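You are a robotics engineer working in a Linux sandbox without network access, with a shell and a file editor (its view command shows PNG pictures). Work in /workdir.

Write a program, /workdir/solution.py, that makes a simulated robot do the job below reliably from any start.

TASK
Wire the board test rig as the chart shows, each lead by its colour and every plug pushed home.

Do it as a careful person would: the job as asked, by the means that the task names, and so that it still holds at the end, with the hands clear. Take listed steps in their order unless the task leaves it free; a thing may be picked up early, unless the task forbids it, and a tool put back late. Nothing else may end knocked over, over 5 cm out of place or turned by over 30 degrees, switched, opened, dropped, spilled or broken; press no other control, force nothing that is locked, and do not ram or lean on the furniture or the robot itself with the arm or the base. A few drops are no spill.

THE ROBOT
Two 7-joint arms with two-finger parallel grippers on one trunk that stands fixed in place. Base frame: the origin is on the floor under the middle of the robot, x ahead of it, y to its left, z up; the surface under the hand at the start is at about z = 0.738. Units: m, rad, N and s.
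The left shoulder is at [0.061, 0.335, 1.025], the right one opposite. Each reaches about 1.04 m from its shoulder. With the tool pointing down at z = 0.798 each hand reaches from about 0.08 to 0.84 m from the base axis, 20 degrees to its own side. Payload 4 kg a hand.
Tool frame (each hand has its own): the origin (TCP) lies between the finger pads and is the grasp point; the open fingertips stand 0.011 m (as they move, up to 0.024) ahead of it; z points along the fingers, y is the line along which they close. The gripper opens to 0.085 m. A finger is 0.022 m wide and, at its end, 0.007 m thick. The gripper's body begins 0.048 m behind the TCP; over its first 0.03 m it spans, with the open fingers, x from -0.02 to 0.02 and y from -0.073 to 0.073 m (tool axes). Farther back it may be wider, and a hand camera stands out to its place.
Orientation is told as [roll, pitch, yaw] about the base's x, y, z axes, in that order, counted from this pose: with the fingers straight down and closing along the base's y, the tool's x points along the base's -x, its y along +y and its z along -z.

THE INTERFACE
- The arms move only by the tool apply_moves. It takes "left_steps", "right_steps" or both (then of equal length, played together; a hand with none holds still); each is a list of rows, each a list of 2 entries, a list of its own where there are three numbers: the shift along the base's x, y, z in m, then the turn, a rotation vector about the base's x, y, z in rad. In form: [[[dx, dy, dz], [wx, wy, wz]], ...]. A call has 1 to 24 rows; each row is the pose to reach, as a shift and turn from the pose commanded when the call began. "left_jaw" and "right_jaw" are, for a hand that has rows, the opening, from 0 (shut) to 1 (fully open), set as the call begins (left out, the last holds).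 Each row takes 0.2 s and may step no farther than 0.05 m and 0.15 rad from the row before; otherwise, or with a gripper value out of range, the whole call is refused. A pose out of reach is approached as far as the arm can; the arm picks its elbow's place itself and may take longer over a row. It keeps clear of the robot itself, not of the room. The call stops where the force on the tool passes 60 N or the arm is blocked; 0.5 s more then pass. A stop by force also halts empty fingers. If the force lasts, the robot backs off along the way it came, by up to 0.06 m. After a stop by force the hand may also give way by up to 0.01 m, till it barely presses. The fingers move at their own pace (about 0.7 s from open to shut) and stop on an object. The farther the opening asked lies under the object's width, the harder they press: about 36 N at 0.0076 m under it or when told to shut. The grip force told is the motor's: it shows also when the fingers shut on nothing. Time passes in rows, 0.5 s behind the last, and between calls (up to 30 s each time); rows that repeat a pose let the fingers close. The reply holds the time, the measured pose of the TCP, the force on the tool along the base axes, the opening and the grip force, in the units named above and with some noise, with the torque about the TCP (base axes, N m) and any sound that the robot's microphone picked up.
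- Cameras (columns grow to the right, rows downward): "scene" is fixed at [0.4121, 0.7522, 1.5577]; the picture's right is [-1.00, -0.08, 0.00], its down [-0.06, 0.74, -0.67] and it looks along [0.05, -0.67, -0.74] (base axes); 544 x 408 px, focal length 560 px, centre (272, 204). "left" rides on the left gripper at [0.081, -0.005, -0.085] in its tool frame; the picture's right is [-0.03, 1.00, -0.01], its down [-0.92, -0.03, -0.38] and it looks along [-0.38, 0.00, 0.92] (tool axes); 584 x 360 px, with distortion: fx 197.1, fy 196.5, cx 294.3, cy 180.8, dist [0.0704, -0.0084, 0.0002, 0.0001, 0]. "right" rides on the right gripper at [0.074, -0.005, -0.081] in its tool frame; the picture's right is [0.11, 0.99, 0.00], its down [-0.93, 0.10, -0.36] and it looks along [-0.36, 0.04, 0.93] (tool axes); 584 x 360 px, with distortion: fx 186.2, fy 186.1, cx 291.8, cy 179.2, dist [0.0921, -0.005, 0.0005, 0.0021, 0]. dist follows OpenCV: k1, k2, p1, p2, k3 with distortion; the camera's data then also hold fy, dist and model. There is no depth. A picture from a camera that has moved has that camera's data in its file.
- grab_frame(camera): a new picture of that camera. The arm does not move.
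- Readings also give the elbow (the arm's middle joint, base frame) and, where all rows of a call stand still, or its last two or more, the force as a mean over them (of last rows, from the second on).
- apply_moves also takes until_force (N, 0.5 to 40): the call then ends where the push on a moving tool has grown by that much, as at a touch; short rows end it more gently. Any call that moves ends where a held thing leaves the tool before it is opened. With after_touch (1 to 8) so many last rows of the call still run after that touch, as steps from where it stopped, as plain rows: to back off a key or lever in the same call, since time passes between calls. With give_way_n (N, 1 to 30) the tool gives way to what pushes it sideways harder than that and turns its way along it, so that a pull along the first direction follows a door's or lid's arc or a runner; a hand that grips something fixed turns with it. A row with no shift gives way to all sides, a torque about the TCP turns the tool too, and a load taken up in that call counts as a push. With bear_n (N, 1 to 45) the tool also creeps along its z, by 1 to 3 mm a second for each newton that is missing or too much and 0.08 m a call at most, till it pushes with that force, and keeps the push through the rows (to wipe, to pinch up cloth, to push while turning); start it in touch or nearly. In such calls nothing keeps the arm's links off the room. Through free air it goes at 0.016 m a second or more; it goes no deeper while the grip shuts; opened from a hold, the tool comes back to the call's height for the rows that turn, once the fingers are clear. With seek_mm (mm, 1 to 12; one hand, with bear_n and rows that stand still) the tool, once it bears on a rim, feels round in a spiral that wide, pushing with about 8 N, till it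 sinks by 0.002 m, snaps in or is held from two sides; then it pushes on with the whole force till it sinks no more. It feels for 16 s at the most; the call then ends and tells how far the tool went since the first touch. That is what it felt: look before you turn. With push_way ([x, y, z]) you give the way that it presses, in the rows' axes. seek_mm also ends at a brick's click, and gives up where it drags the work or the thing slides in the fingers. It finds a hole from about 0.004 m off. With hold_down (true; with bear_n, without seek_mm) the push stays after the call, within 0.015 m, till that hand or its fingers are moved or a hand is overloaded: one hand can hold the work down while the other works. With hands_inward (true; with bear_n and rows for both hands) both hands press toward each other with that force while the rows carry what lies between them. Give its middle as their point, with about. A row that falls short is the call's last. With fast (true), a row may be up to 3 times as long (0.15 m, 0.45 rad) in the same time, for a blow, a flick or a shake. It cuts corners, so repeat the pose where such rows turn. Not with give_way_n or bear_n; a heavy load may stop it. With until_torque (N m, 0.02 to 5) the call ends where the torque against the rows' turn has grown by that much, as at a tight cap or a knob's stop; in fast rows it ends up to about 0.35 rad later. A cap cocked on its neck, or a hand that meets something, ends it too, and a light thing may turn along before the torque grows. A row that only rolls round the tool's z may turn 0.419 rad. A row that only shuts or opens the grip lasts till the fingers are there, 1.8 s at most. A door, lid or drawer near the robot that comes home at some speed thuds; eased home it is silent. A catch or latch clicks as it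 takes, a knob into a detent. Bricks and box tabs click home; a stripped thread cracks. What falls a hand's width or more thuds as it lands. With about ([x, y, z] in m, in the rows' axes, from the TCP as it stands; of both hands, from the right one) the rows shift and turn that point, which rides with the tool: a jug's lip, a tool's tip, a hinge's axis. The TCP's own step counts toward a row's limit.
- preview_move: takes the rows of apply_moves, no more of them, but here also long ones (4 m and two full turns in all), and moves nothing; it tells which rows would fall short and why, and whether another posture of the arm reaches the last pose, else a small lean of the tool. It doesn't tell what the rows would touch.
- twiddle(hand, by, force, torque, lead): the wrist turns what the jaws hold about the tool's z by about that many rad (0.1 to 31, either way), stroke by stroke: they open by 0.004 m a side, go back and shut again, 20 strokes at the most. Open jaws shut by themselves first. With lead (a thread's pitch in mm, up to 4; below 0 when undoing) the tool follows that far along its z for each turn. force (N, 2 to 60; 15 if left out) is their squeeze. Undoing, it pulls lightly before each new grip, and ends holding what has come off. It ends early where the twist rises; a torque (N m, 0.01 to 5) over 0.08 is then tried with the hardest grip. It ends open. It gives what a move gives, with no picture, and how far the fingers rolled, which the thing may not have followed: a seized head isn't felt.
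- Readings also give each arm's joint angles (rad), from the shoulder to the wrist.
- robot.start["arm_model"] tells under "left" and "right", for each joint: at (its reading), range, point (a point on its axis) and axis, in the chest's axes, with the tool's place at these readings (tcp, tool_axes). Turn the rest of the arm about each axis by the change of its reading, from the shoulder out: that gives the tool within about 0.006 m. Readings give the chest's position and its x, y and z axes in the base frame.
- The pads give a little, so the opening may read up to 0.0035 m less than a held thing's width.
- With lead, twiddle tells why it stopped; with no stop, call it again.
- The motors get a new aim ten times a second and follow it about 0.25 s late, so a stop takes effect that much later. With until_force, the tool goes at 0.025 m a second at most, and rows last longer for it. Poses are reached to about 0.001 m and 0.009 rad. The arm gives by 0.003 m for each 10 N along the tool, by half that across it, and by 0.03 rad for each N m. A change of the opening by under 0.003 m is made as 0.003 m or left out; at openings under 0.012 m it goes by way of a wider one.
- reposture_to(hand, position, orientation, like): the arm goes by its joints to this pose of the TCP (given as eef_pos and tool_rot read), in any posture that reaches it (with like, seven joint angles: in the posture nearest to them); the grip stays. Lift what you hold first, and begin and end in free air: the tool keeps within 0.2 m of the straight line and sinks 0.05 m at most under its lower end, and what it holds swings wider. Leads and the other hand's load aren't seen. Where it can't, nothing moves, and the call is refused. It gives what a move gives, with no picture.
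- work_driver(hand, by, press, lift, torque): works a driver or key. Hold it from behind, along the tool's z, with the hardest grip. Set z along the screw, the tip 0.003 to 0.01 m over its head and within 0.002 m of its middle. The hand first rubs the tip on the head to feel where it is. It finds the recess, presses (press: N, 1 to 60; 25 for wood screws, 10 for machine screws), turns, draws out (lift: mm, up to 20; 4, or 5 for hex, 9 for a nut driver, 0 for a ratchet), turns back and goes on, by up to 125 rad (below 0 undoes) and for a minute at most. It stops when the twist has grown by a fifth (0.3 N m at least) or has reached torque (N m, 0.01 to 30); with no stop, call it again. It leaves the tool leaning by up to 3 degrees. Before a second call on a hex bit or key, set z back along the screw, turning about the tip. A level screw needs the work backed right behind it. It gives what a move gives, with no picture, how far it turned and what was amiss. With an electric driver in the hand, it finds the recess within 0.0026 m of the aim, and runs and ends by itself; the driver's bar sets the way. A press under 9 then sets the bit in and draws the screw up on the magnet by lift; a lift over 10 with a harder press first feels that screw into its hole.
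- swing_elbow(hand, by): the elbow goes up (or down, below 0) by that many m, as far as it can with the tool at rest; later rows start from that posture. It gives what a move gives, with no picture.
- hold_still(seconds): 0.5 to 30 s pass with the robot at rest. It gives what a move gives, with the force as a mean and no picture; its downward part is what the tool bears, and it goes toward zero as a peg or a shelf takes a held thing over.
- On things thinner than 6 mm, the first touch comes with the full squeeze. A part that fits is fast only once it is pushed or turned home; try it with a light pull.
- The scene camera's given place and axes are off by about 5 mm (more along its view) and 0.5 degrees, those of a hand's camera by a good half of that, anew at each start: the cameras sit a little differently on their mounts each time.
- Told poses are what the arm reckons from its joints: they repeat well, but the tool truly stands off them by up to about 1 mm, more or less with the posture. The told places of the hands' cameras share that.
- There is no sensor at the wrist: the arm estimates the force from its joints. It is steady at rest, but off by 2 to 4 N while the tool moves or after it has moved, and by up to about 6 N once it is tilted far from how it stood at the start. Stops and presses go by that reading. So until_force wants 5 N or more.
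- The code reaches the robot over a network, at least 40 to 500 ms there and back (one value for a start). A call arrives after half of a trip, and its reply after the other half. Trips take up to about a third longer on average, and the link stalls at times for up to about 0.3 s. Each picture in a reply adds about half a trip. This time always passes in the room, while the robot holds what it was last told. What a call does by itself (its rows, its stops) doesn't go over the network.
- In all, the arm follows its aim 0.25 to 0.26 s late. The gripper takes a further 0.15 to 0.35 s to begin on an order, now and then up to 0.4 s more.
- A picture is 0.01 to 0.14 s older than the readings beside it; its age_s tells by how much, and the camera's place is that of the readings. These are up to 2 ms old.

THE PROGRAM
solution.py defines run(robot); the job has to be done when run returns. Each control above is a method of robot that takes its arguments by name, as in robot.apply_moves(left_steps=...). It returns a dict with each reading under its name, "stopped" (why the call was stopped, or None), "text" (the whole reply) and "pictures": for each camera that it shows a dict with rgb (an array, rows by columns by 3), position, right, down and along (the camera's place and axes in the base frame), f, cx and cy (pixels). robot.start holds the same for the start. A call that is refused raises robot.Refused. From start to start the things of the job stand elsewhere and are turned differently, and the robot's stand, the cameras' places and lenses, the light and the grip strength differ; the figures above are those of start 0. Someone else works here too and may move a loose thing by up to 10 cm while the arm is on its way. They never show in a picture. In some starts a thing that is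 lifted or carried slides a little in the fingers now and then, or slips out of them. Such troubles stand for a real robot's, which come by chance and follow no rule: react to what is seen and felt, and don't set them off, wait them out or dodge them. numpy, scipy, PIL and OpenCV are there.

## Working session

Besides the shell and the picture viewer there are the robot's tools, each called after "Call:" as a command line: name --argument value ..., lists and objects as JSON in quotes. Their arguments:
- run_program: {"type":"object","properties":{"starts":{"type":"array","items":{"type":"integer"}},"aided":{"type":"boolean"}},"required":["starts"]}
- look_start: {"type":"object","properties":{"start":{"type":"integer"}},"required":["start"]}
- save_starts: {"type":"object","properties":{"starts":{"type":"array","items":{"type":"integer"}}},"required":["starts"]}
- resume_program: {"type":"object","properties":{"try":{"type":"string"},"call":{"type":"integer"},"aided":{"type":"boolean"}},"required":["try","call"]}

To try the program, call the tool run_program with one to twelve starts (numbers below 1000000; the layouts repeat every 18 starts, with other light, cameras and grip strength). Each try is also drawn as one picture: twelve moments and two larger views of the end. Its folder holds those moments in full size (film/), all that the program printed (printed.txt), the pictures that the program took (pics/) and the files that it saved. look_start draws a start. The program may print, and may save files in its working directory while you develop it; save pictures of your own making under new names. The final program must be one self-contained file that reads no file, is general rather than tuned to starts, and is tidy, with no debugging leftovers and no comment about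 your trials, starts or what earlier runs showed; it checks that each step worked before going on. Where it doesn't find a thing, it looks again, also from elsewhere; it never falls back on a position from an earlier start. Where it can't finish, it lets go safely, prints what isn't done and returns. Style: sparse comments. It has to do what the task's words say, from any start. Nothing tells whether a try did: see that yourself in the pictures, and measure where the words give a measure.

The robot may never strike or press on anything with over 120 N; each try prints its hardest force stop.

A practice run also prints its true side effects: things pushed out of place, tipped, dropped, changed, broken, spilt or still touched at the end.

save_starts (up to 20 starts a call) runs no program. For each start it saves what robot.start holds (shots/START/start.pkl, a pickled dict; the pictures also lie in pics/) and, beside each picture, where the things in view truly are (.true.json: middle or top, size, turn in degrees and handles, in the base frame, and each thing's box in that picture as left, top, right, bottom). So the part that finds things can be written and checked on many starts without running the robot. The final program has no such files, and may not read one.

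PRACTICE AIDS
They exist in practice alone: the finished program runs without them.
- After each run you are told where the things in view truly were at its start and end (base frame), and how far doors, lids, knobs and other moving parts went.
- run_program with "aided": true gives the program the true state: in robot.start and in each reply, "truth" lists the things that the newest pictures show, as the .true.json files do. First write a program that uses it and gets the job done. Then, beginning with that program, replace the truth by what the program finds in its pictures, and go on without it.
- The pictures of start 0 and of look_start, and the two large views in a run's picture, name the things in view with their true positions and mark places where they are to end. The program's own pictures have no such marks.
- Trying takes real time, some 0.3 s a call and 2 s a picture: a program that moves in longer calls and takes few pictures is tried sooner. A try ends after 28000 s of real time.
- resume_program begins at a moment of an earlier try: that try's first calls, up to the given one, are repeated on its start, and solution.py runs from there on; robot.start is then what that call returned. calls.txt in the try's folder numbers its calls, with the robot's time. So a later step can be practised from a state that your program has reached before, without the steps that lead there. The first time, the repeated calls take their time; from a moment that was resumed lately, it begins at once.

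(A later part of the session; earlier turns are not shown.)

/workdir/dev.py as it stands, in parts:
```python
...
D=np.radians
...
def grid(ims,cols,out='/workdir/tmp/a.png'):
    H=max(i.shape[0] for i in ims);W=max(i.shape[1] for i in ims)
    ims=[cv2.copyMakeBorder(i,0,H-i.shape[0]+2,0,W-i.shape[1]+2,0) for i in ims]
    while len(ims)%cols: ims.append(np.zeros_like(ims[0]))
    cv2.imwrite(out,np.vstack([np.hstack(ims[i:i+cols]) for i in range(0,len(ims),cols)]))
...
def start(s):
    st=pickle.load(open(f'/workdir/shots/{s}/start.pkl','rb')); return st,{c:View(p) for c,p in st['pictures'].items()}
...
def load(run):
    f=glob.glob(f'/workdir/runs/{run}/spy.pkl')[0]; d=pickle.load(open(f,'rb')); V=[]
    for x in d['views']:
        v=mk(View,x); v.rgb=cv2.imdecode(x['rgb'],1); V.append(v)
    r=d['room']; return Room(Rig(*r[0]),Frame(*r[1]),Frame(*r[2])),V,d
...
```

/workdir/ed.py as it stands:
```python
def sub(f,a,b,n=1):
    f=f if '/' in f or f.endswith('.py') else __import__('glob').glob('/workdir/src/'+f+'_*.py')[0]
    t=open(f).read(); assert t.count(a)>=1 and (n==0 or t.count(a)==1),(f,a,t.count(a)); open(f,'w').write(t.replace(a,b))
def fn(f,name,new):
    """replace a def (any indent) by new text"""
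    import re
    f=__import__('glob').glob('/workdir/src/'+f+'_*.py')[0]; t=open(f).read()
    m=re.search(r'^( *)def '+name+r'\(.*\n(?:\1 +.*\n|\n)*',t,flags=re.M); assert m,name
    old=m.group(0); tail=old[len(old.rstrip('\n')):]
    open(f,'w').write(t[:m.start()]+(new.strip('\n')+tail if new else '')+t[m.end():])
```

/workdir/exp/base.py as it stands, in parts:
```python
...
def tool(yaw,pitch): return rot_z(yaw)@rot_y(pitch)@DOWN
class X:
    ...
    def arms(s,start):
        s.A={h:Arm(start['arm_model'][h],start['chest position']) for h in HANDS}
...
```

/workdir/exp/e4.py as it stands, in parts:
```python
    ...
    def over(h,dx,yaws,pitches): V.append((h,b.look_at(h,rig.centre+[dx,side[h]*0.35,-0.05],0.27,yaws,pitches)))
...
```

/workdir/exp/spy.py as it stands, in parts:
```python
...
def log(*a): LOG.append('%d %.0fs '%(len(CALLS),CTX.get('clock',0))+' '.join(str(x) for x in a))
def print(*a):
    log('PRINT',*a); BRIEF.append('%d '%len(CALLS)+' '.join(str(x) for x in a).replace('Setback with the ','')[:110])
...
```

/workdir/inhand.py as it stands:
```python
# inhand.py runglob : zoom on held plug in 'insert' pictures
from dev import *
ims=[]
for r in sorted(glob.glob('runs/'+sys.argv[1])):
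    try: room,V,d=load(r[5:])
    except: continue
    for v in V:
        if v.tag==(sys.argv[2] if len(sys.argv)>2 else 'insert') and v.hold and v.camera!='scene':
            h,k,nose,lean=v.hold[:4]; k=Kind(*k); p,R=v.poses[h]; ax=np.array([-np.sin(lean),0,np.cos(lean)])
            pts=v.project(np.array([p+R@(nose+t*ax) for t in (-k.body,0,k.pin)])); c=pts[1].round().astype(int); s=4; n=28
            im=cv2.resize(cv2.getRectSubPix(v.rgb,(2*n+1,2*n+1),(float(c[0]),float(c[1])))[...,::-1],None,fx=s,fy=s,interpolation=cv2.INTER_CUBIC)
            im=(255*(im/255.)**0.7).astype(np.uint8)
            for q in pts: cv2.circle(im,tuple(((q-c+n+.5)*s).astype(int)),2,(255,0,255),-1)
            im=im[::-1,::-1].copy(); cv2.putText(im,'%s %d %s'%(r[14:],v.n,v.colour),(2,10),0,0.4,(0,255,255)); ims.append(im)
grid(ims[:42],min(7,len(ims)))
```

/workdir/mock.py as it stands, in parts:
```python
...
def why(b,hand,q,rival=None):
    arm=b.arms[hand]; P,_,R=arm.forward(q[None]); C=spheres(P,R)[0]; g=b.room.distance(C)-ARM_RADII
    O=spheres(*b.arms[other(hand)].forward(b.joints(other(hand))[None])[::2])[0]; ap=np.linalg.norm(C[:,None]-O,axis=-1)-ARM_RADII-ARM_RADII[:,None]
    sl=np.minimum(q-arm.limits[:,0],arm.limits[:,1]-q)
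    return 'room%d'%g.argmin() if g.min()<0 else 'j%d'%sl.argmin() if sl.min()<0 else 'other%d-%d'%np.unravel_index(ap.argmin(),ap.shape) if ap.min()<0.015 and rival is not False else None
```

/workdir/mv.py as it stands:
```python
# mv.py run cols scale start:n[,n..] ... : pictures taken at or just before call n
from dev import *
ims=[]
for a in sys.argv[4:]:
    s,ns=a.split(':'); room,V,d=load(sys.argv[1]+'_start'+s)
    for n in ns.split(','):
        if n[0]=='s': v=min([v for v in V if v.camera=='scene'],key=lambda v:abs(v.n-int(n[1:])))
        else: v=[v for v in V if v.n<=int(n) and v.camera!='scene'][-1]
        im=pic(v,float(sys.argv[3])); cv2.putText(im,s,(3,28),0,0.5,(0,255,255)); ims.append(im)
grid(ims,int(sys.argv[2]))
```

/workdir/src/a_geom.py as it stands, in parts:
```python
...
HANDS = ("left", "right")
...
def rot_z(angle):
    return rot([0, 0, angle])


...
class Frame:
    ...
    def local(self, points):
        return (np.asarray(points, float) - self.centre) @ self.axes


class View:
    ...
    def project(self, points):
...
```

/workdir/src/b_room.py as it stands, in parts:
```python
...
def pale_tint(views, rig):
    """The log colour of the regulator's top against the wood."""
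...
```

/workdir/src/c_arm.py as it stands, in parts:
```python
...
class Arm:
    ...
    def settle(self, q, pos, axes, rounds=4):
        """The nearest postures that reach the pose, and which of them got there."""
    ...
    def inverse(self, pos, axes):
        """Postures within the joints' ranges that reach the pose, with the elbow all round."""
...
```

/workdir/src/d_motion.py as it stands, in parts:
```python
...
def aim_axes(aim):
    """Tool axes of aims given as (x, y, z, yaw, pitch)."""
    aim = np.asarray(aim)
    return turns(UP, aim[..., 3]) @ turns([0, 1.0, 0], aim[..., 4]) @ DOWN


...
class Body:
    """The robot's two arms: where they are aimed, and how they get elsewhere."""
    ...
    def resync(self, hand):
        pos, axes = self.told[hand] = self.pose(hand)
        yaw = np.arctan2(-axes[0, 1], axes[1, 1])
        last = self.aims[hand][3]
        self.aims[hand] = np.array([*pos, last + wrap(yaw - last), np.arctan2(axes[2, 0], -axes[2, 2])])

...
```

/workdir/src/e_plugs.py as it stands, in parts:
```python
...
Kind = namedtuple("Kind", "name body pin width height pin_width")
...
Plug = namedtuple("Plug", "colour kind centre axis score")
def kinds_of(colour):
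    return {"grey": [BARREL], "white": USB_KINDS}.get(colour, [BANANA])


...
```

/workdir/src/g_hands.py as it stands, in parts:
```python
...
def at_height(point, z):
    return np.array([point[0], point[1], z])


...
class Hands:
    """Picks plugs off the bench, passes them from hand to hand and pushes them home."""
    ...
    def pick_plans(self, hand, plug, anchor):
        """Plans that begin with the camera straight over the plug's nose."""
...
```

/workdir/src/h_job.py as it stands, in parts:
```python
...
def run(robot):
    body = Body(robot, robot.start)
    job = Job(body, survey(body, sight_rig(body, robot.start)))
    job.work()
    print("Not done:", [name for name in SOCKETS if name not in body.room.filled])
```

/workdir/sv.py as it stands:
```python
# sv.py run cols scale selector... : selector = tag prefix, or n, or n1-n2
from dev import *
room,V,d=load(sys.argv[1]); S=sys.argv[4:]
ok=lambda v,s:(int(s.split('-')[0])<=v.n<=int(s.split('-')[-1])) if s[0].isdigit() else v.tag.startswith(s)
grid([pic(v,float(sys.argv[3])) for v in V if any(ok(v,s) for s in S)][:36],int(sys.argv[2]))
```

View /workdir/tmp/a.png

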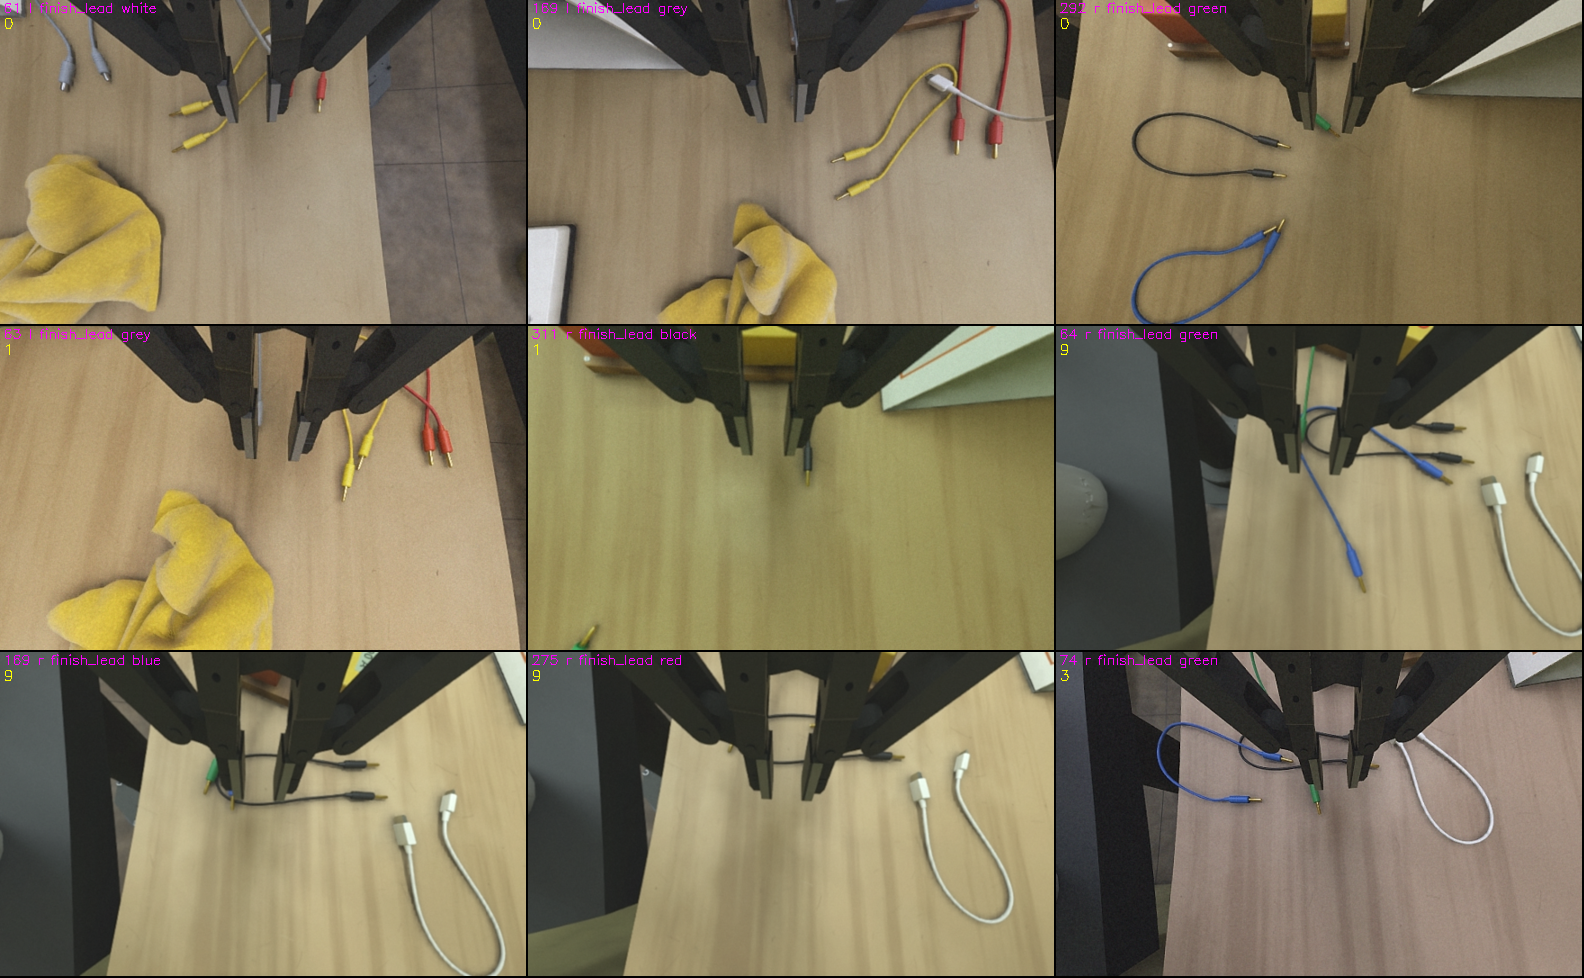

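```bash
cd /workdir; grep -v "second plug\|recover$\|finish_lead$" runs/023_start11/log.txt | tail -32 | cut -c1-200; echo; grep -i "stopped" runs/023_start3/log.txt | grep -v "it sank" | cut -c1-300; cat runs/023_start10/log.txt | head -5; python3 sv.py 023_start10 4 0.65 survey
```

```text
    raise Trouble("the plug didn't go into " + socket)
<run_path>.Trouble: the plug didn't go into TEST +

During handling of the above exception, another exception occurred:

Traceback (most recent call last):
  File "solution.py", line 1466, in run
    try: _run(Spy(robot))
         ~~~~^^^^^^^^^^^^
  File "solution.py", line 1399, in run
    job.work()
    ~~~~~~~~^^
  File "solution.py", line 1393, in work
    self.recover()
    ~~~~~~~~~~~~^^
  File "solution.py", line 1433, in g
    try: return f(s,*a,**k)
                ~^^^^^^^^^^
  File "solution.py", line 1433, in g
    try: return f(s,*a,**k)
                ~^^^^^^^^^^
  File "solution.py", line 1251, in put_down
    self.follow(paths, costs)
    ~~~~~~~~~~~^^^^^^^^^^^^^^
  File "solution.py", line 1080, in follow
    best = self.body.choose(self.hold.hand, paths, np.array(costs))
  File "solution.py", line 760, in choose
    raise Trouble("the %s arm finds no clear way on" % hand)
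<run_path>.Trouble: the left arm finds no clear way on


69 146s   ['push_home'] left [ 0.5393 -0.075   0.8204] F [-0.5  0.8  1.7] w 0.0101 {'bear_n': 35, 'seek_mm': 4} the left tool went since the first touch: [-0.0005, 0.0006, -0.0256] heard: snap stopped in row 4 (left hand): the force on the tool passed its limit at 60 N (the readings are from after t
223 407s   ['push_home'] left [ 0.5414 -0.0182  0.8205] F [ 1.6 -0.2  0.6] w 0.0101 {'bear_n': 35, 'seek_mm': 4} the left tool went since the first touch: [-0.0022, 0.0001, -0.0215] heard: snap stopped in row 4 (left hand): the force on the tool passed its limit at 60 N (the readings are from after 
26 56s Traceback (most recent call last):
  File "solution.py", line 1466, in run
    try: _run(Spy(robot))
         ~~~~^^^^^^^^^^^^
  File "solution.py", line 1398, in run
```

View /workdir/tmp/a.png

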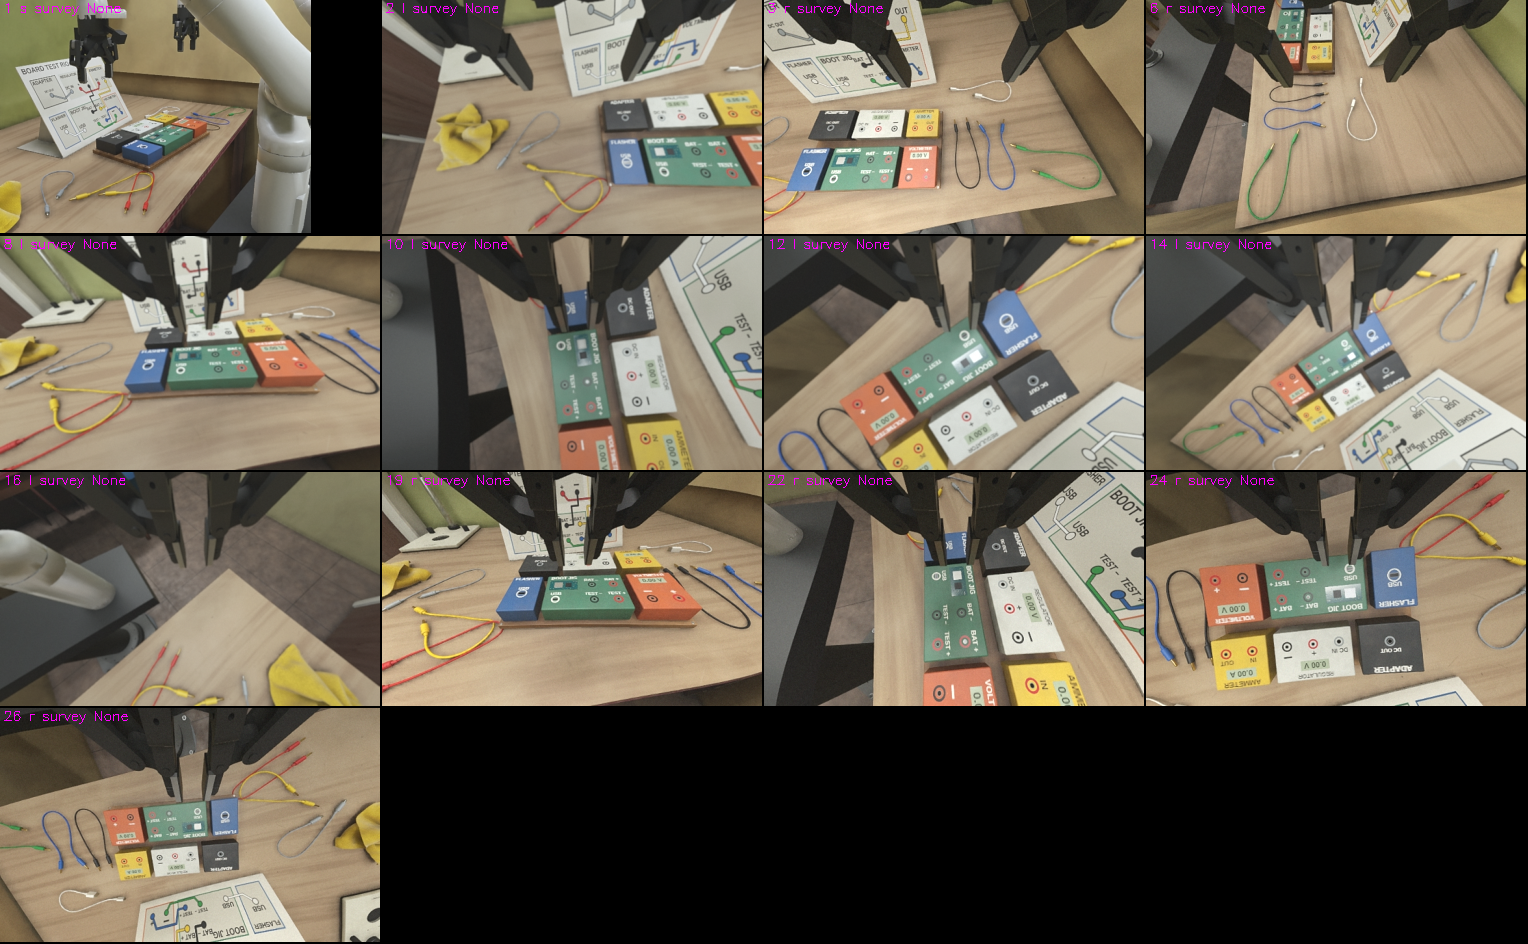

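```bash
cd /workdir; awk '$1>=240 && $1<=320' runs/023_start11/log.txt | cut -c1-190 | head -30; python3 mv.py 023 3 0.9 11:s245,s288,s318,281,290,314
```

```text
240 389s PRINT Setback with the green lead: the green lead's second plug isn't in sight.
240 389s recover
246 395s begin_lead
251 408s  take blue/banana10 [ 0.4355 -0.3472  0.7376] hd-8 s0.91 
253 413s   pick right blue/banana10 [ 0.4354 -0.347   0.7376] hd-9 s0.92 0.0236 
256 418s   ['pick'] right [ 0.4506 -0.3493  0.7564] F [ 1.3 -0.7  0.4] w 0.0097 
257 422s  lay_out 
259 425s  hand_over VOLTMETER + [-0.    -0.06   0.035]
263 438s   ['hand_over'] left [ 0.3468 -0.0925  1.0115] F [-6.  -4.6 -4.9] w 0.0407 
265 441s   ['hand_over'] left [ 0.3466 -0.1714  0.9686] F [-5.9 -4.2 -4.9] w 0.0407 
268 443s   ['hand_over'] left [ 0.3468 -0.1716  0.9687] F [-7.6 -4.2 -4.8] w 0.0097 
272 448s  insert VOLTMETER + [-0.    -0.06   0.035]
275 453s   push_home [ 0.3272 -0.0613  0.817   2.0944  0.    ]
276 458s   ['push_home'] left [ 0.3282 -0.063   0.8067] F [ 0.1 -0.8 -1.4] w 0.0097 {'bear_n': 35, 'seek_mm': 4} the left tool went since the first touch: [0.0006, -0.0012, -0.0221] heard: s
278 462s finish_lead
282 468s PRINT Setback with the blue lead: the blue lead's second plug isn't in sight.
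282 468s recover
289 478s finish_lead
291 480s  take blue/banana10 [ 0.339  -0.2693  0.7376] hd-94 s0.84 [ 0.3276 -0.0615  0.7828]
293 483s   pick right blue/banana10 [ 0.3409 -0.2721  0.7376] hd-90 s0.93 0.0236 [ 0.3276 -0.0615  0.7828]
296 488s   ['pick'] right [ 0.3418 -0.2877  0.7575] F [ 4.  -0.9 -0.6] w 0.0099 
297 490s  hand_over TEST + [-0.0935  0.0354  0.15  ]
299 496s   ['hand_over'] left [ 0.3412 -0.0502  1.0127] F [-5.7 -4.2 -5.2] w 0.0405 
301 498s   ['hand_over'] left [ 0.3414 -0.1293  0.97  ] F [-4.8 -4.4 -6. ] w 0.0405 
304 500s   ['hand_over'] left [ 0.3409 -0.1295  0.9702] F [-5.2 -4.2 -5.8] w 0.0099 
308 506s  insert TEST + [-0.0935  0.0354  0.15  ]
311 511s   push_home [0.3621 0.0314 0.817  2.618  0.    ]
312 529s   ['push_home'] left [0.3598 0.0315 0.8289] F [-0.3 -6.   6.9] w 0.0097 {'bear_n': 35, 'seek_mm': 4} the left tool went since the first touch: [-0.0025, -0.0002, -0.0051]
314 531s   ['push_home'] left [0.3667 0.0293 0.8197] F [ 7.  -2.4 29.3] w 0.0099 {'bear_n': 45}
315 532s   ['push_home'] left [0.3658 0.03   0.8197] F [ 5.4 -4.8 13.7] w 0.0097 
```

View /workdir/tmp/a.png

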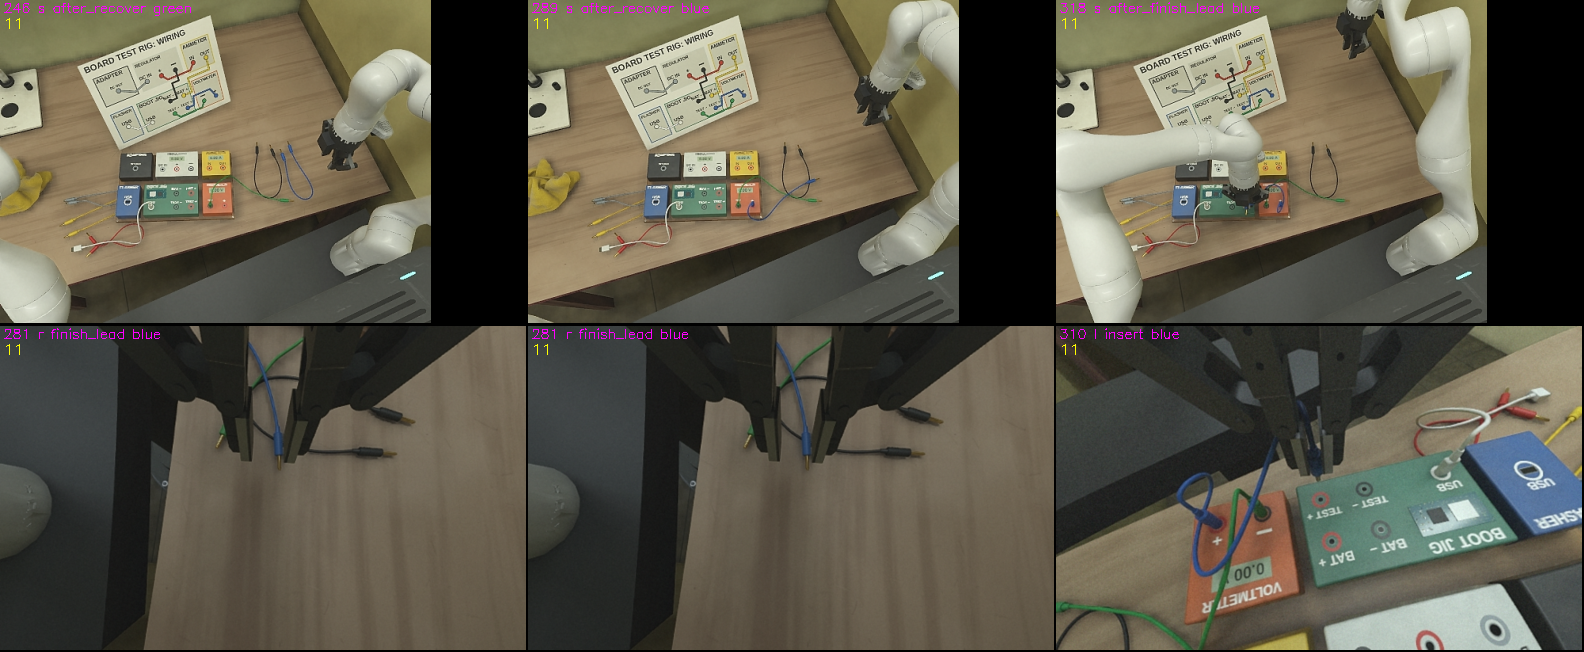

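```bash
cd /workdir; python3 inhand.py '023*'; cat > ph.py <<'E'
# ph.py runglob [all]: push_home outcomes
import sys,glob,re
import numpy as np
for r in sorted(glob.glob('runs/'+sys.argv[1]+'/log.txt')):
    cur=None; out=[]
    for l in open(r):
        m=re.match(r'(\d+) \d+s +(\S+)(.*)',l)
        if not m: continue
        n,w,rest=m.groups()
        if w=='insert': sock=rest.split('[')[0].strip()
        if w=='push_home': home=np.array(rest.strip(' []').split(']')[0].split(),float); out.append('%s:%s %s l%.1f'%(r[14:-8],n,sock,home[4]))
        if w=="['push_home']" and 'bear_n' in rest:
            p=np.array(rest.split('[')[1].split(']')[0].split(),float); d=(p-home[:3])*1000; c,s=np.cos(home[3]),np.sin(home[3])
            out[-1]+=' (%.1f %.1f %.1f)%s%s'%(-c*d[0]-s*d[1],-s*d[0]+c*d[1],d[2],'S' if 'snap' in rest else '','' if 'stopped' in rest else '~')
    print('; '.join(o for o in out if len(sys.argv)>2 or not re.search(r'l\d.\d \([^)]*\)S',o)))
E
python3 ph.py '023*' all
```

```text
0:55 FLASHER USB l0.0 (1.6 0.1 -1.0)S; 0:163 DC OUT l0.2 (0.5 -0.2 -1.7)S; 0:286 VOLTMETER - l0.0 (0.8 0.2 -9.4)S; 0:406 REGULATOR - l0.2 (0.1 0.7 -4.2)S; 0:434 BAT - l0.0 (2.7 -0.2 10.6) (3.0 -0.2 5.6)~ (0.6 -2.3 -9.4); 0:545 AMMETER IN l0.0 (-6.9 -1.2 -8.3)~; 0:601 AMMETER IN l0.0 (4.5 -1.7 10.5) (4.6 -0.7 10.5)~ (13.3 -0.1 -9.6)S; 0:633 REGULATOR + l0.2 (0.8 -0.3 15.7)~ (6.5 -0.6 13.3)~ (3.8 7.1 -2.9)
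1:57 DC OUT l0.2 (-0.9 0.2 0.4)S; 1:163 FLASHER USB l0.0 (-2.5 -1.0 1.1)S; 1:191 JIG USB l0.0 (0.7 -0.5 -0.1)S; 1:245 VOLTMETER + l0.0 (-0.3 -0.1 1.3)S; 1:271 TEST + l0.0 (4.6 -0.7 12.7) (4.0 -0.1 9.6)~ (-1.6 -0.9 -9.6)S; 1:305 REGULATOR - l0.0 (-0.2 -0.0 1.9)S; 1:413 VOLTMETER - l0.0 (-0.6 0.2 0.3)S; 1:439 TEST - l0.0 (1.8 -0.1 11.1) (2.2 -0.2 7.9)~ (-0.7 0.3 -9.8)S; 1:476 AMMETER OUT l0.0 (0.6 0.1 1.5)S; 1:612 AMMETER IN l0.0 (-0.3 0.6 3.1) (-0.5 0.2 1.1)S~

11:71 JIG USB l0.0 (1.4 0.1 -1.3)S; 11:178 VOLTMETER - l0.0 (-1.3 -0.1 -10.2)S; 11:275 VOLTMETER + l0.0 (2.0 -0.0 -10.3)S; 11:311 TEST + l0.0 (-2.0 1.1 11.9)~ (5.0 -0.5 2.7)~ (-2.5 2.6 -8.6)
3:68 VOLTMETER - l0.0 (0.4 0.1 -8.9)S; 3:195 VOLTMETER + l0.0 (-0.5 0.2 -9.0)S; 3:222 TEST + l0.0 (-3.0 -0.2 -8.8)S; 3:322 BAT - l0.0 (0.6 -0.3 0.1)S; 3:351 REGULATOR - l0.2 (-0.2 -0.2 -4.0)S
9:58 VOLTMETER - l0.2 (-0.3 -0.4 -6.9)S; 9:163 VOLTMETER + l0.0 (0.4 0.0 -0.4)S; 9:269 AMMETER IN l0.0 (1.8 0.3 -11.0)S; 9:374 AMMETER OUT l0.0 (2.2 0.2 -8.4)S; 9:473 JIG USB l0.0 (1.2 0.4 -0.7)S; 9:661 DC OUT l0.0 (-2.9 -2.4 -46.1)~; 9:702 DC OUT l0.0 (11.1 -3.6 -58.1)~; 9:744 DC OUT l0.0 (0.8 0.6 -42.7)~
```

View /workdir/tmp/a.png

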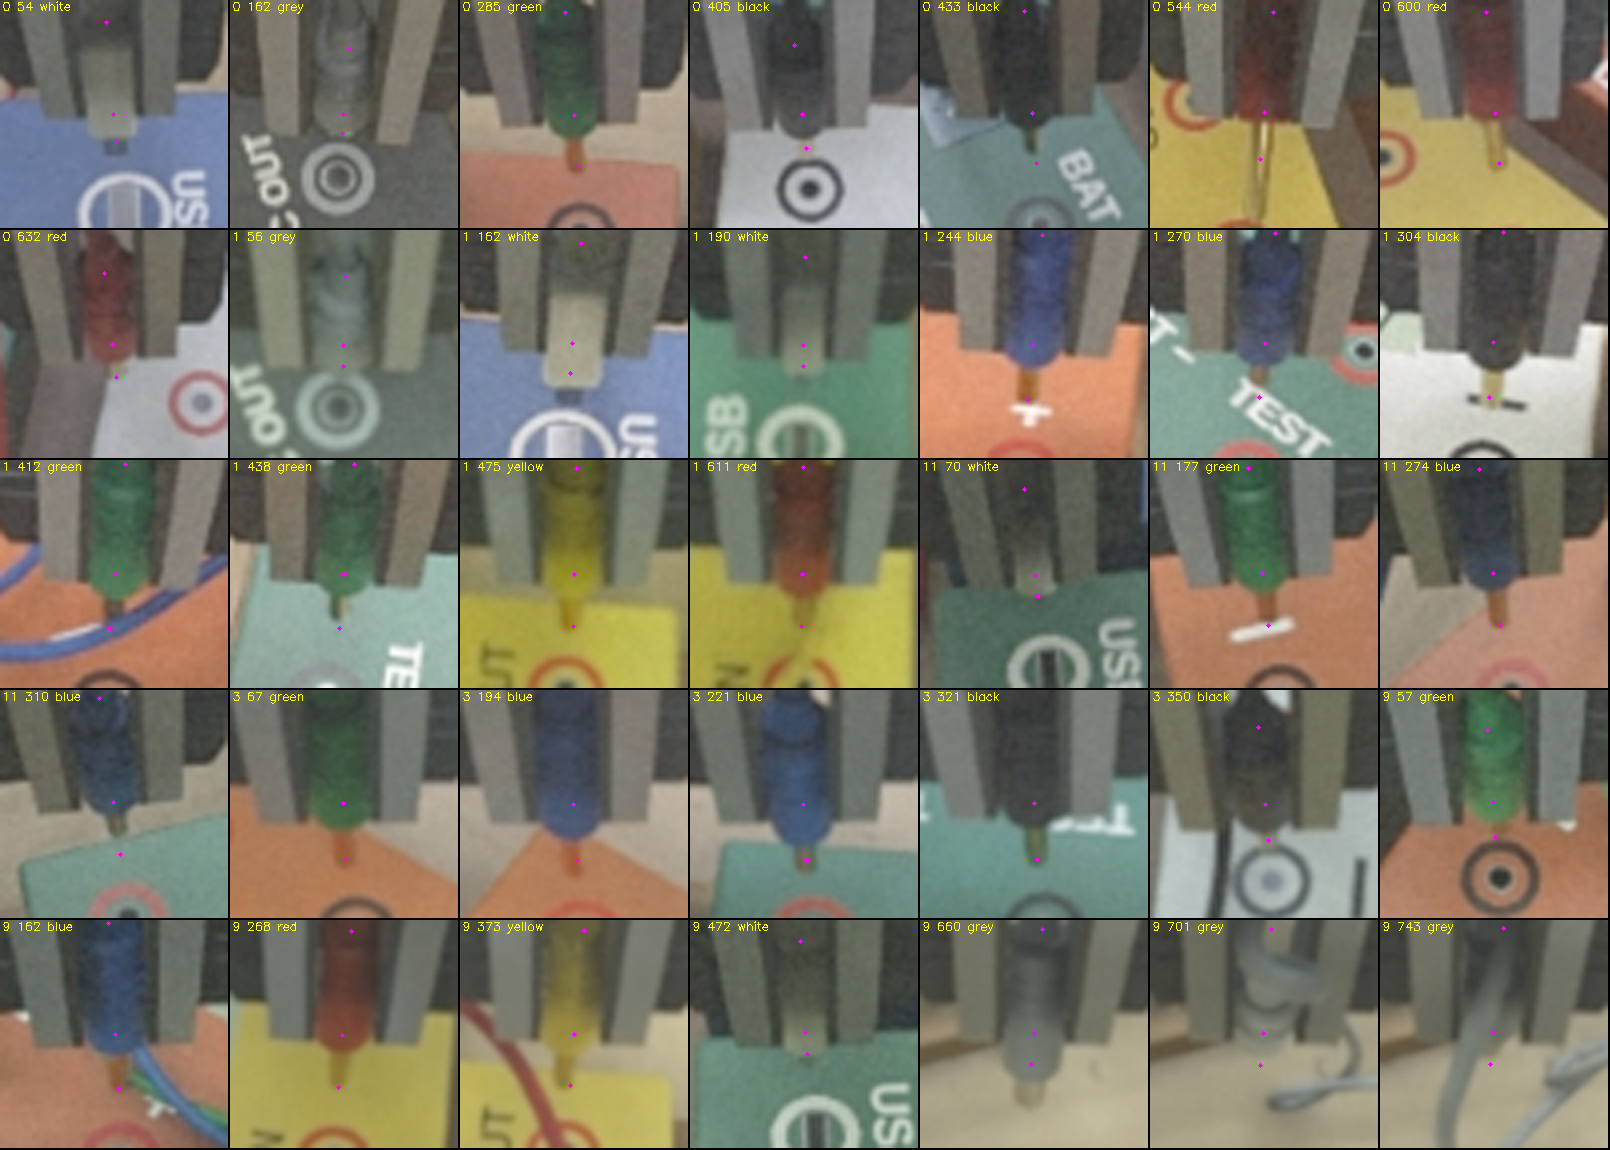

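```bash
cd /workdir; cat > hov.py <<'E'
# hov.py run start:n,... : pictures round the hand-over before call n
from dev import *
ims=[]
for a in sys.argv[2:]:
    s_,ns=a.split(':'); room,V,d=load(sys.argv[1]+'_start'+s_)
    for N in ns.split(','):
        for v in [v for v in V if v.n<=int(N) and v.tag.startswith(('hov','insert')) and v.camera!='scene'][-5:]:
            h,k,nose,lean=v.hold[:4]; k=Kind(*k); p,R=v.poses[h]; ax=np.array([-np.sin(lean),0,np.cos(lean)])
            pts=v.project(np.array([p+R@(nose+t*ax) for t in (-k.body,0,k.pin)])); c=pts[1].round().astype(int); s=3; n=48; c[1]+=10
            im=cv2.resize(cv2.getRectSubPix(v.rgb,(2*n+1,2*n+1),(float(c[0]),float(c[1])))[...,::-1],None,fx=s,fy=s,interpolation=cv2.INTER_CUBIC)
            im=(255*(im/255.)**0.7).astype(np.uint8)
            for q in pts: cv2.circle(im,tuple(((q-c+n+.5)*s).astype(int)),2,(255,0,255),-1)
            im=im[::-1,::-1].copy(); cv2.putText(im,'%s %d %s %s'%(s_,v.n,v.tag,'own' if h==v.camera else 'other'),(2,10),0,0.4,(0,255,255)); ims.append(im)
grid(ims,5)
E
python3 hov.py 023 1:244,270,438 11:310
```

```text
(no output)
```

View /workdir/tmp/a.png

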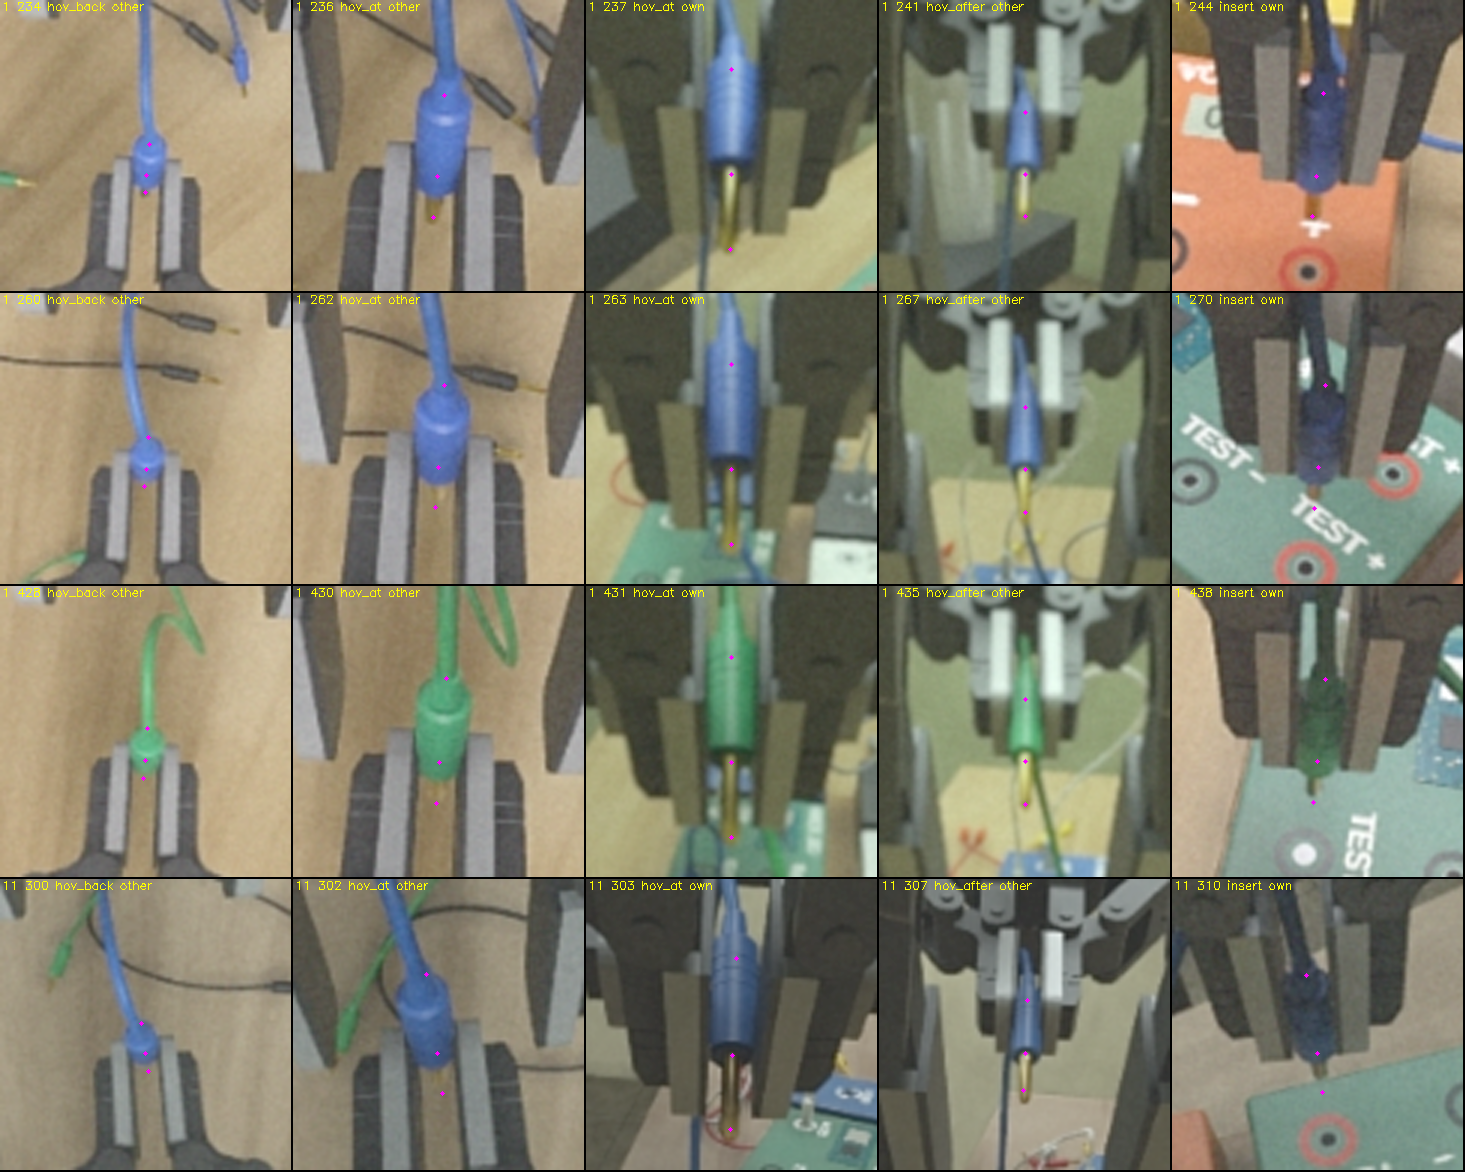

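```bash
cd /workdir
cat >> dev.py <<'E'
def body_at(run,n):
    room,V,d=load(run); st=start(int(run.split('start')[1])%18)[0]; b=Body(None,st); b.room=room; b.mounts=d['mounts']
    b.state=[c[2] for c in d['calls'][:n] if 'clock' in c[2]][-1]
    for h in HANDS:
        b.aims[h][3]=2.6; b.resync(h); v=[v for v in V if v.camera==h][-1]; b.eyes[h]=((v.pos-v.tool[0])@v.tool[1],v.axes[:,2]@v.tool[1])
    room.filled=[v for v in V if v.n<=n][-1].filled; room.pale=pale_tint([v for v in V if v.tag=='survey' and v.camera!='scene'],room.rig)
    return b,V,d
E
grep -h " take " runs/023_start3/log.txt | awk '{print $4,$5,$6,$7,$8,$9}' | sort | uniq | cut -c1-50 | awk '!s[substr($0,1,20)]++' | head -12; grep -h -B1 "no arm\|no clear" runs/023_start{0,1,11,9}/log.txt | grep -v "PRINT\|--" | cut -c1-100
cat > t9.py <<'E'
from mock import *
from collections import Counter
def trace(b,hand,q,path):
    arm=b.arms[hand]; q=q[None]
    for k,(a,e) in enumerate(zip(path,path[1:])):
        for t in np.linspace(0,1,12)[1:]:
            x=a+(e-a)*t; q,ok=arm.settle(q,x[:3],aim_axes(x),6)
            w=why(b,hand,q[0]) if ok[0] else 'reach'
            if w: return '%d:%s'%(k,w)
def dbg(run,n,c,xy,hd):
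    b,V,d=body_at(run,n); H=Hands(b); p=Plug(c,kinds_of(c)[0],at_height(xy,b.room.rig.table+.005),rot_z(D(hd))[:,0],1); hand='left' if b.room.rig.local(p.centre)[1]>0 else 'right'
    def plan(hand,paths,costs):
        C=Counter()
        for path in paths:
            Q=b.arms[hand].inverse(path[0][:3],aim_axes(path[0]))
            if not len(Q): C['noIK']+=1
            for q in Q[::2]: C[why(b,hand,q) or trace(b,hand,q,path)]+=1
        print(run,c,b.room.rig.local(p.centre),b.room.chart.local(p.centre),C.most_common(6))
    b.plan=plan; H.pick_plans(hand,p,None)
if __name__=='__main__': exec(sys.argv[1])
E
```

```text
black/banana10 [ 0.5262 -0.2671 0.7499] hd-21
black/banana10 [0.4448 0.0213 0.7499] hd-147 s0.77
blue/banana10 [ 0.3576 -0.2778 0.7499] hd-12
blue/banana10 [ 0.5003 -0.2813 0.7499] hd-79
green/banana10 [ 0.5075 -0.4656 0.7499] hd-29
grey/barrel10 [0.7042 0.3756 0.7501] hd69 s0.89
grey/barrel10 [0.705 0.3748 0.7501] hd67 s0.90
red/banana10 [0.4973 0.3969 0.7499] hd111 s0.89
red/banana10 [0.4974 0.3973 0.7499] hd110 s0.90
red/banana10 [0.4975 0.3968 0.7499] hd111 s0.91
red/banana10 [0.4976 0.3974 0.7499] hd111 s0.91
red/banana10 [0.4977 0.3966 0.7499] hd111 s0.92
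563 1054s  take yellow/banana10 [0.7754 0.3497 0.743 ] hd-117 s0.74 
710 1403s   pick right red/banana10 [ 0.4595 -0.2579  0.743 ] hd105 s0.68 0.0236 [ 0.5646 -0.1088  0
197 377s  take green/banana10 [ 0.4341 -0.4179  0.7468] hd18 s0.89 
208 397s  take green/banana10 [ 0.4327 -0.4185  0.7468] hd19 s0.85 
35 76s  take green/banana10 [ 0.3711 -0.4519  0.7376] hd-75 s0.91 
  File "solution.py", line 760, in choose
    raise Trouble("the %s arm finds no clear way on" % hand)
<run_path>.Trouble: the left arm finds no clear way on
557 969s   pick left grey/barrel10 [0.634  0.1593 0.7414] hd119 s0.91 0.024 
```

```bash
cd /workdir; python3 t9.py "
dbg('023_start3',228,'red',[.497,.397],111);dbg('023_start3',34,'grey',[.704,.375],69);dbg('023_start1',197,'green',[.434,-.418],18);dbg('023_start11',35,'green',[.371,-.452],-75);dbg('023_start9',556,'grey',[.634,.159],119)
for s in (0,1,3,9,11):
  room,V,d=load('023_start%d'%s); r,bn=ROOMS[s]; ch=[t for t in things(s) if 'chart' in t['name']][:1]
  print(s,room.rig.centre,room.bench.centre-bn.centre,round(room.bench.yaw-bn.yaw,2),room.rig.local(room.chart.centre),round(np.degrees(room.chart.yaw)),[(room.chart.local(t['centre']),t.get('turn')) for t in ch])
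"
```

```text
023_start3 red [-0.1686  0.3587 -0.045 ] [-0.2997  0.3928  0.005 ] [('3:j5', 124), ('3:j6', 66), ('3:reach', 23), ('3:j0', 9), ('3:j4', 8), ('3:j2', 2)]
023_start3 grey [ 0.0396  0.3574 -0.045 ] [-0.0915  0.3905  0.005 ] [('3:j6', 85), ('3:j5', 76), ('3:reach', 43), ('3:j0', 26), ('3:j4', 2)]
023_start1 green [-0.01   -0.4916 -0.045 ] [-0.2074 -0.4763  0.005 ] [('room19', 112), ('room4', 104)]
023_start11 green [ 0.0987 -0.4989 -0.045 ] [-0.3187 -0.4006  0.005 ] [('room19', 96), ('0:room12', 96), ('0:room19', 24)]
023_start9 grey [-0.0326  0.2563 -0.045 ] [-0.0998  0.2541  0.005 ] [('3:j5', 66), ('3:j6', 43), (None, 30), ('0:j0', 16), ('3:j4', 9), ('1:j6', 8)]
0 [0.5343 0.0021 0.7882] [-0.0034 -0.0043  0.0002] 0.0 [ 0.2017 -0.0239 -0.05  ] -13 []
1 [0.5046 0.0687 0.792 ] [-0.0162  0.003   0.004 ] -0.02 [ 0.1731 -0.0055 -0.05  ] -4 []
3 [0.6291 0.0233 0.7951] [-0.0006 -0.0064  0.0071] 0.0 [ 0.1329 -0.0327 -0.05  ] -5 []
9 [ 0.5118 -0.0687  0.7864] [-0.0082  0.0079 -0.0016] -0.02 [ 0.1855  0.0922 -0.05  ] -4 []
11 [0.4551 0.0495 0.7828] [ 0.0157  0.0019 -0.0052] 0.02 [ 0.2199 -0.0015 -0.05  ] 4 []
```

```bash
cd /workdir; python3 mv.py 023 4 0.8 9:s1,s545,s562,s580,s592,s609,s622,s664
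```

```text
(no output)
```

View /workdir/tmp/a.png

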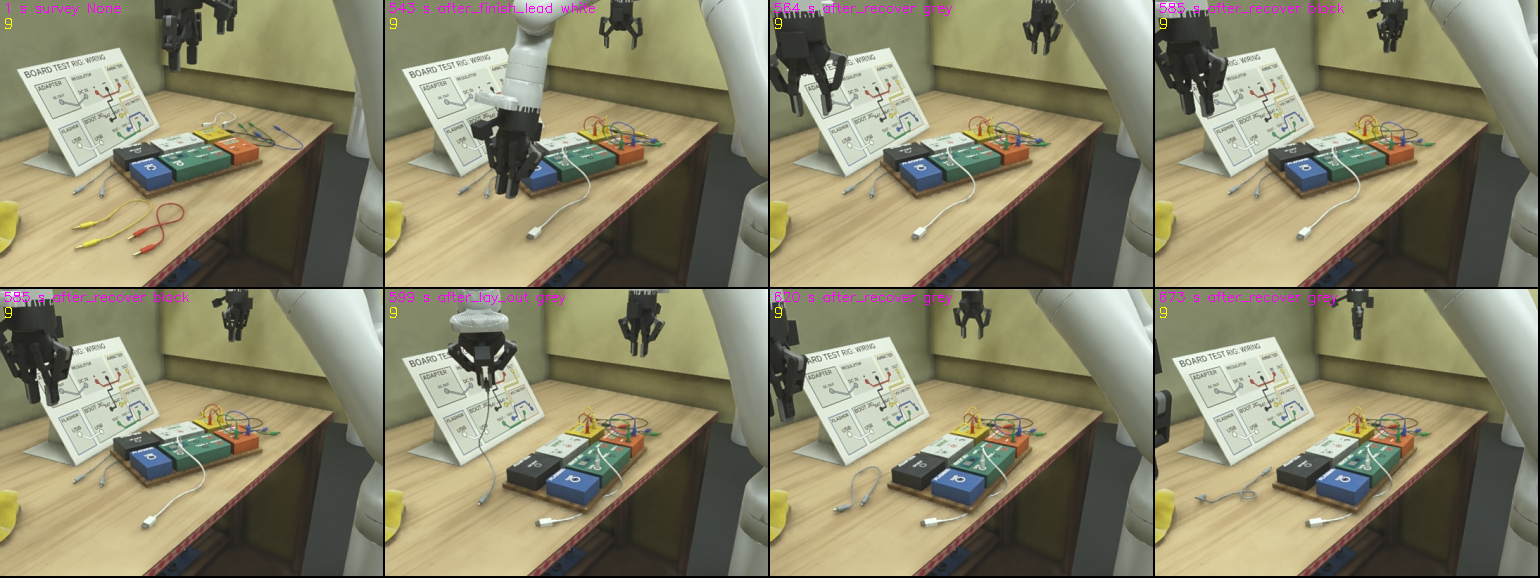

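```bash
cd /workdir; cat > cl.py <<'E'
# cl.py run n1 n2 : calls
from dev import *
room,V,d=load(sys.argv[1])
for i in range(int(sys.argv[2])-1,int(sys.argv[3])):
    n,kw,r,st=d['calls'][i]
    if 'clock' in r:
        h='left' if 'left_steps' in kw or kw.get('hand')=='left' else 'right'
        print(i+1,*st,n[:3],h[0],len(kw.get(h+'_steps',[])),np.round(r[h+'_eef_pos'],3).tolist(),np.round(r[h+'_tool_rot'],2).tolist(),r[h+'_wrist_force'],r[h+'_width'],r.get('heard') or '')
E
python3 cl.py 023_start9 586 599; python3 mv.py 023 3 0.9 9:553,592,3,20,22,24
```

```text
586 begin_lead app l 6 [0.555, 0.205, 0.919] [0.0, 0.32, -1.83] [1.9, 1.4, 1.9] 0.0199 
588 begin_lead app l 6 [0.5, 0.24, 1.006] [-0.0, -0.0, -1.57] [-1.0, 2.0, 0.1] 0.0199 
589 begin_lead app r 14 [0.376, -0.329, 0.918] [-0.0, 0.31, 1.31] [0.8, -0.2, 0.9] 0.0199 
591 take app r 6 [0.38, -0.24, 1.007] [0.0, -0.0, 1.31] [1.8, 1.3, 0.2] 0.0199 
592 take app l 11 [0.695, 0.101, 0.797] [-0.0, -0.0, -1.62] [-0.6, 1.0, 2.1] 0.0248 
594 pick app l 4 [0.696, 0.18, 0.782] [0.0, -0.0, -1.61] [-1.8, -0.1, 3.3] 0.0248 
595 pick app l 5 [0.695, 0.179, 0.761] [0.0, -0.0, -1.62] [0.3, 0.7, 3.0] 0.0248 
596 pick app l 1 [0.695, 0.179, 0.761] [0.0, -0.0, -1.62] [0.2, 0.9, 3.0] 0.0095 
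597 pick app l 16 [0.528, 0.236, 1.174] [0.0, -0.39, -1.58] [0.7, 1.3, 0.7] 0.0101 
598 lay_out app l 12 [0.594, 0.184, 1.003] [-0.0, -0.4, -0.97] [-1.4, 1.2, 0.2] 0.0101 
```

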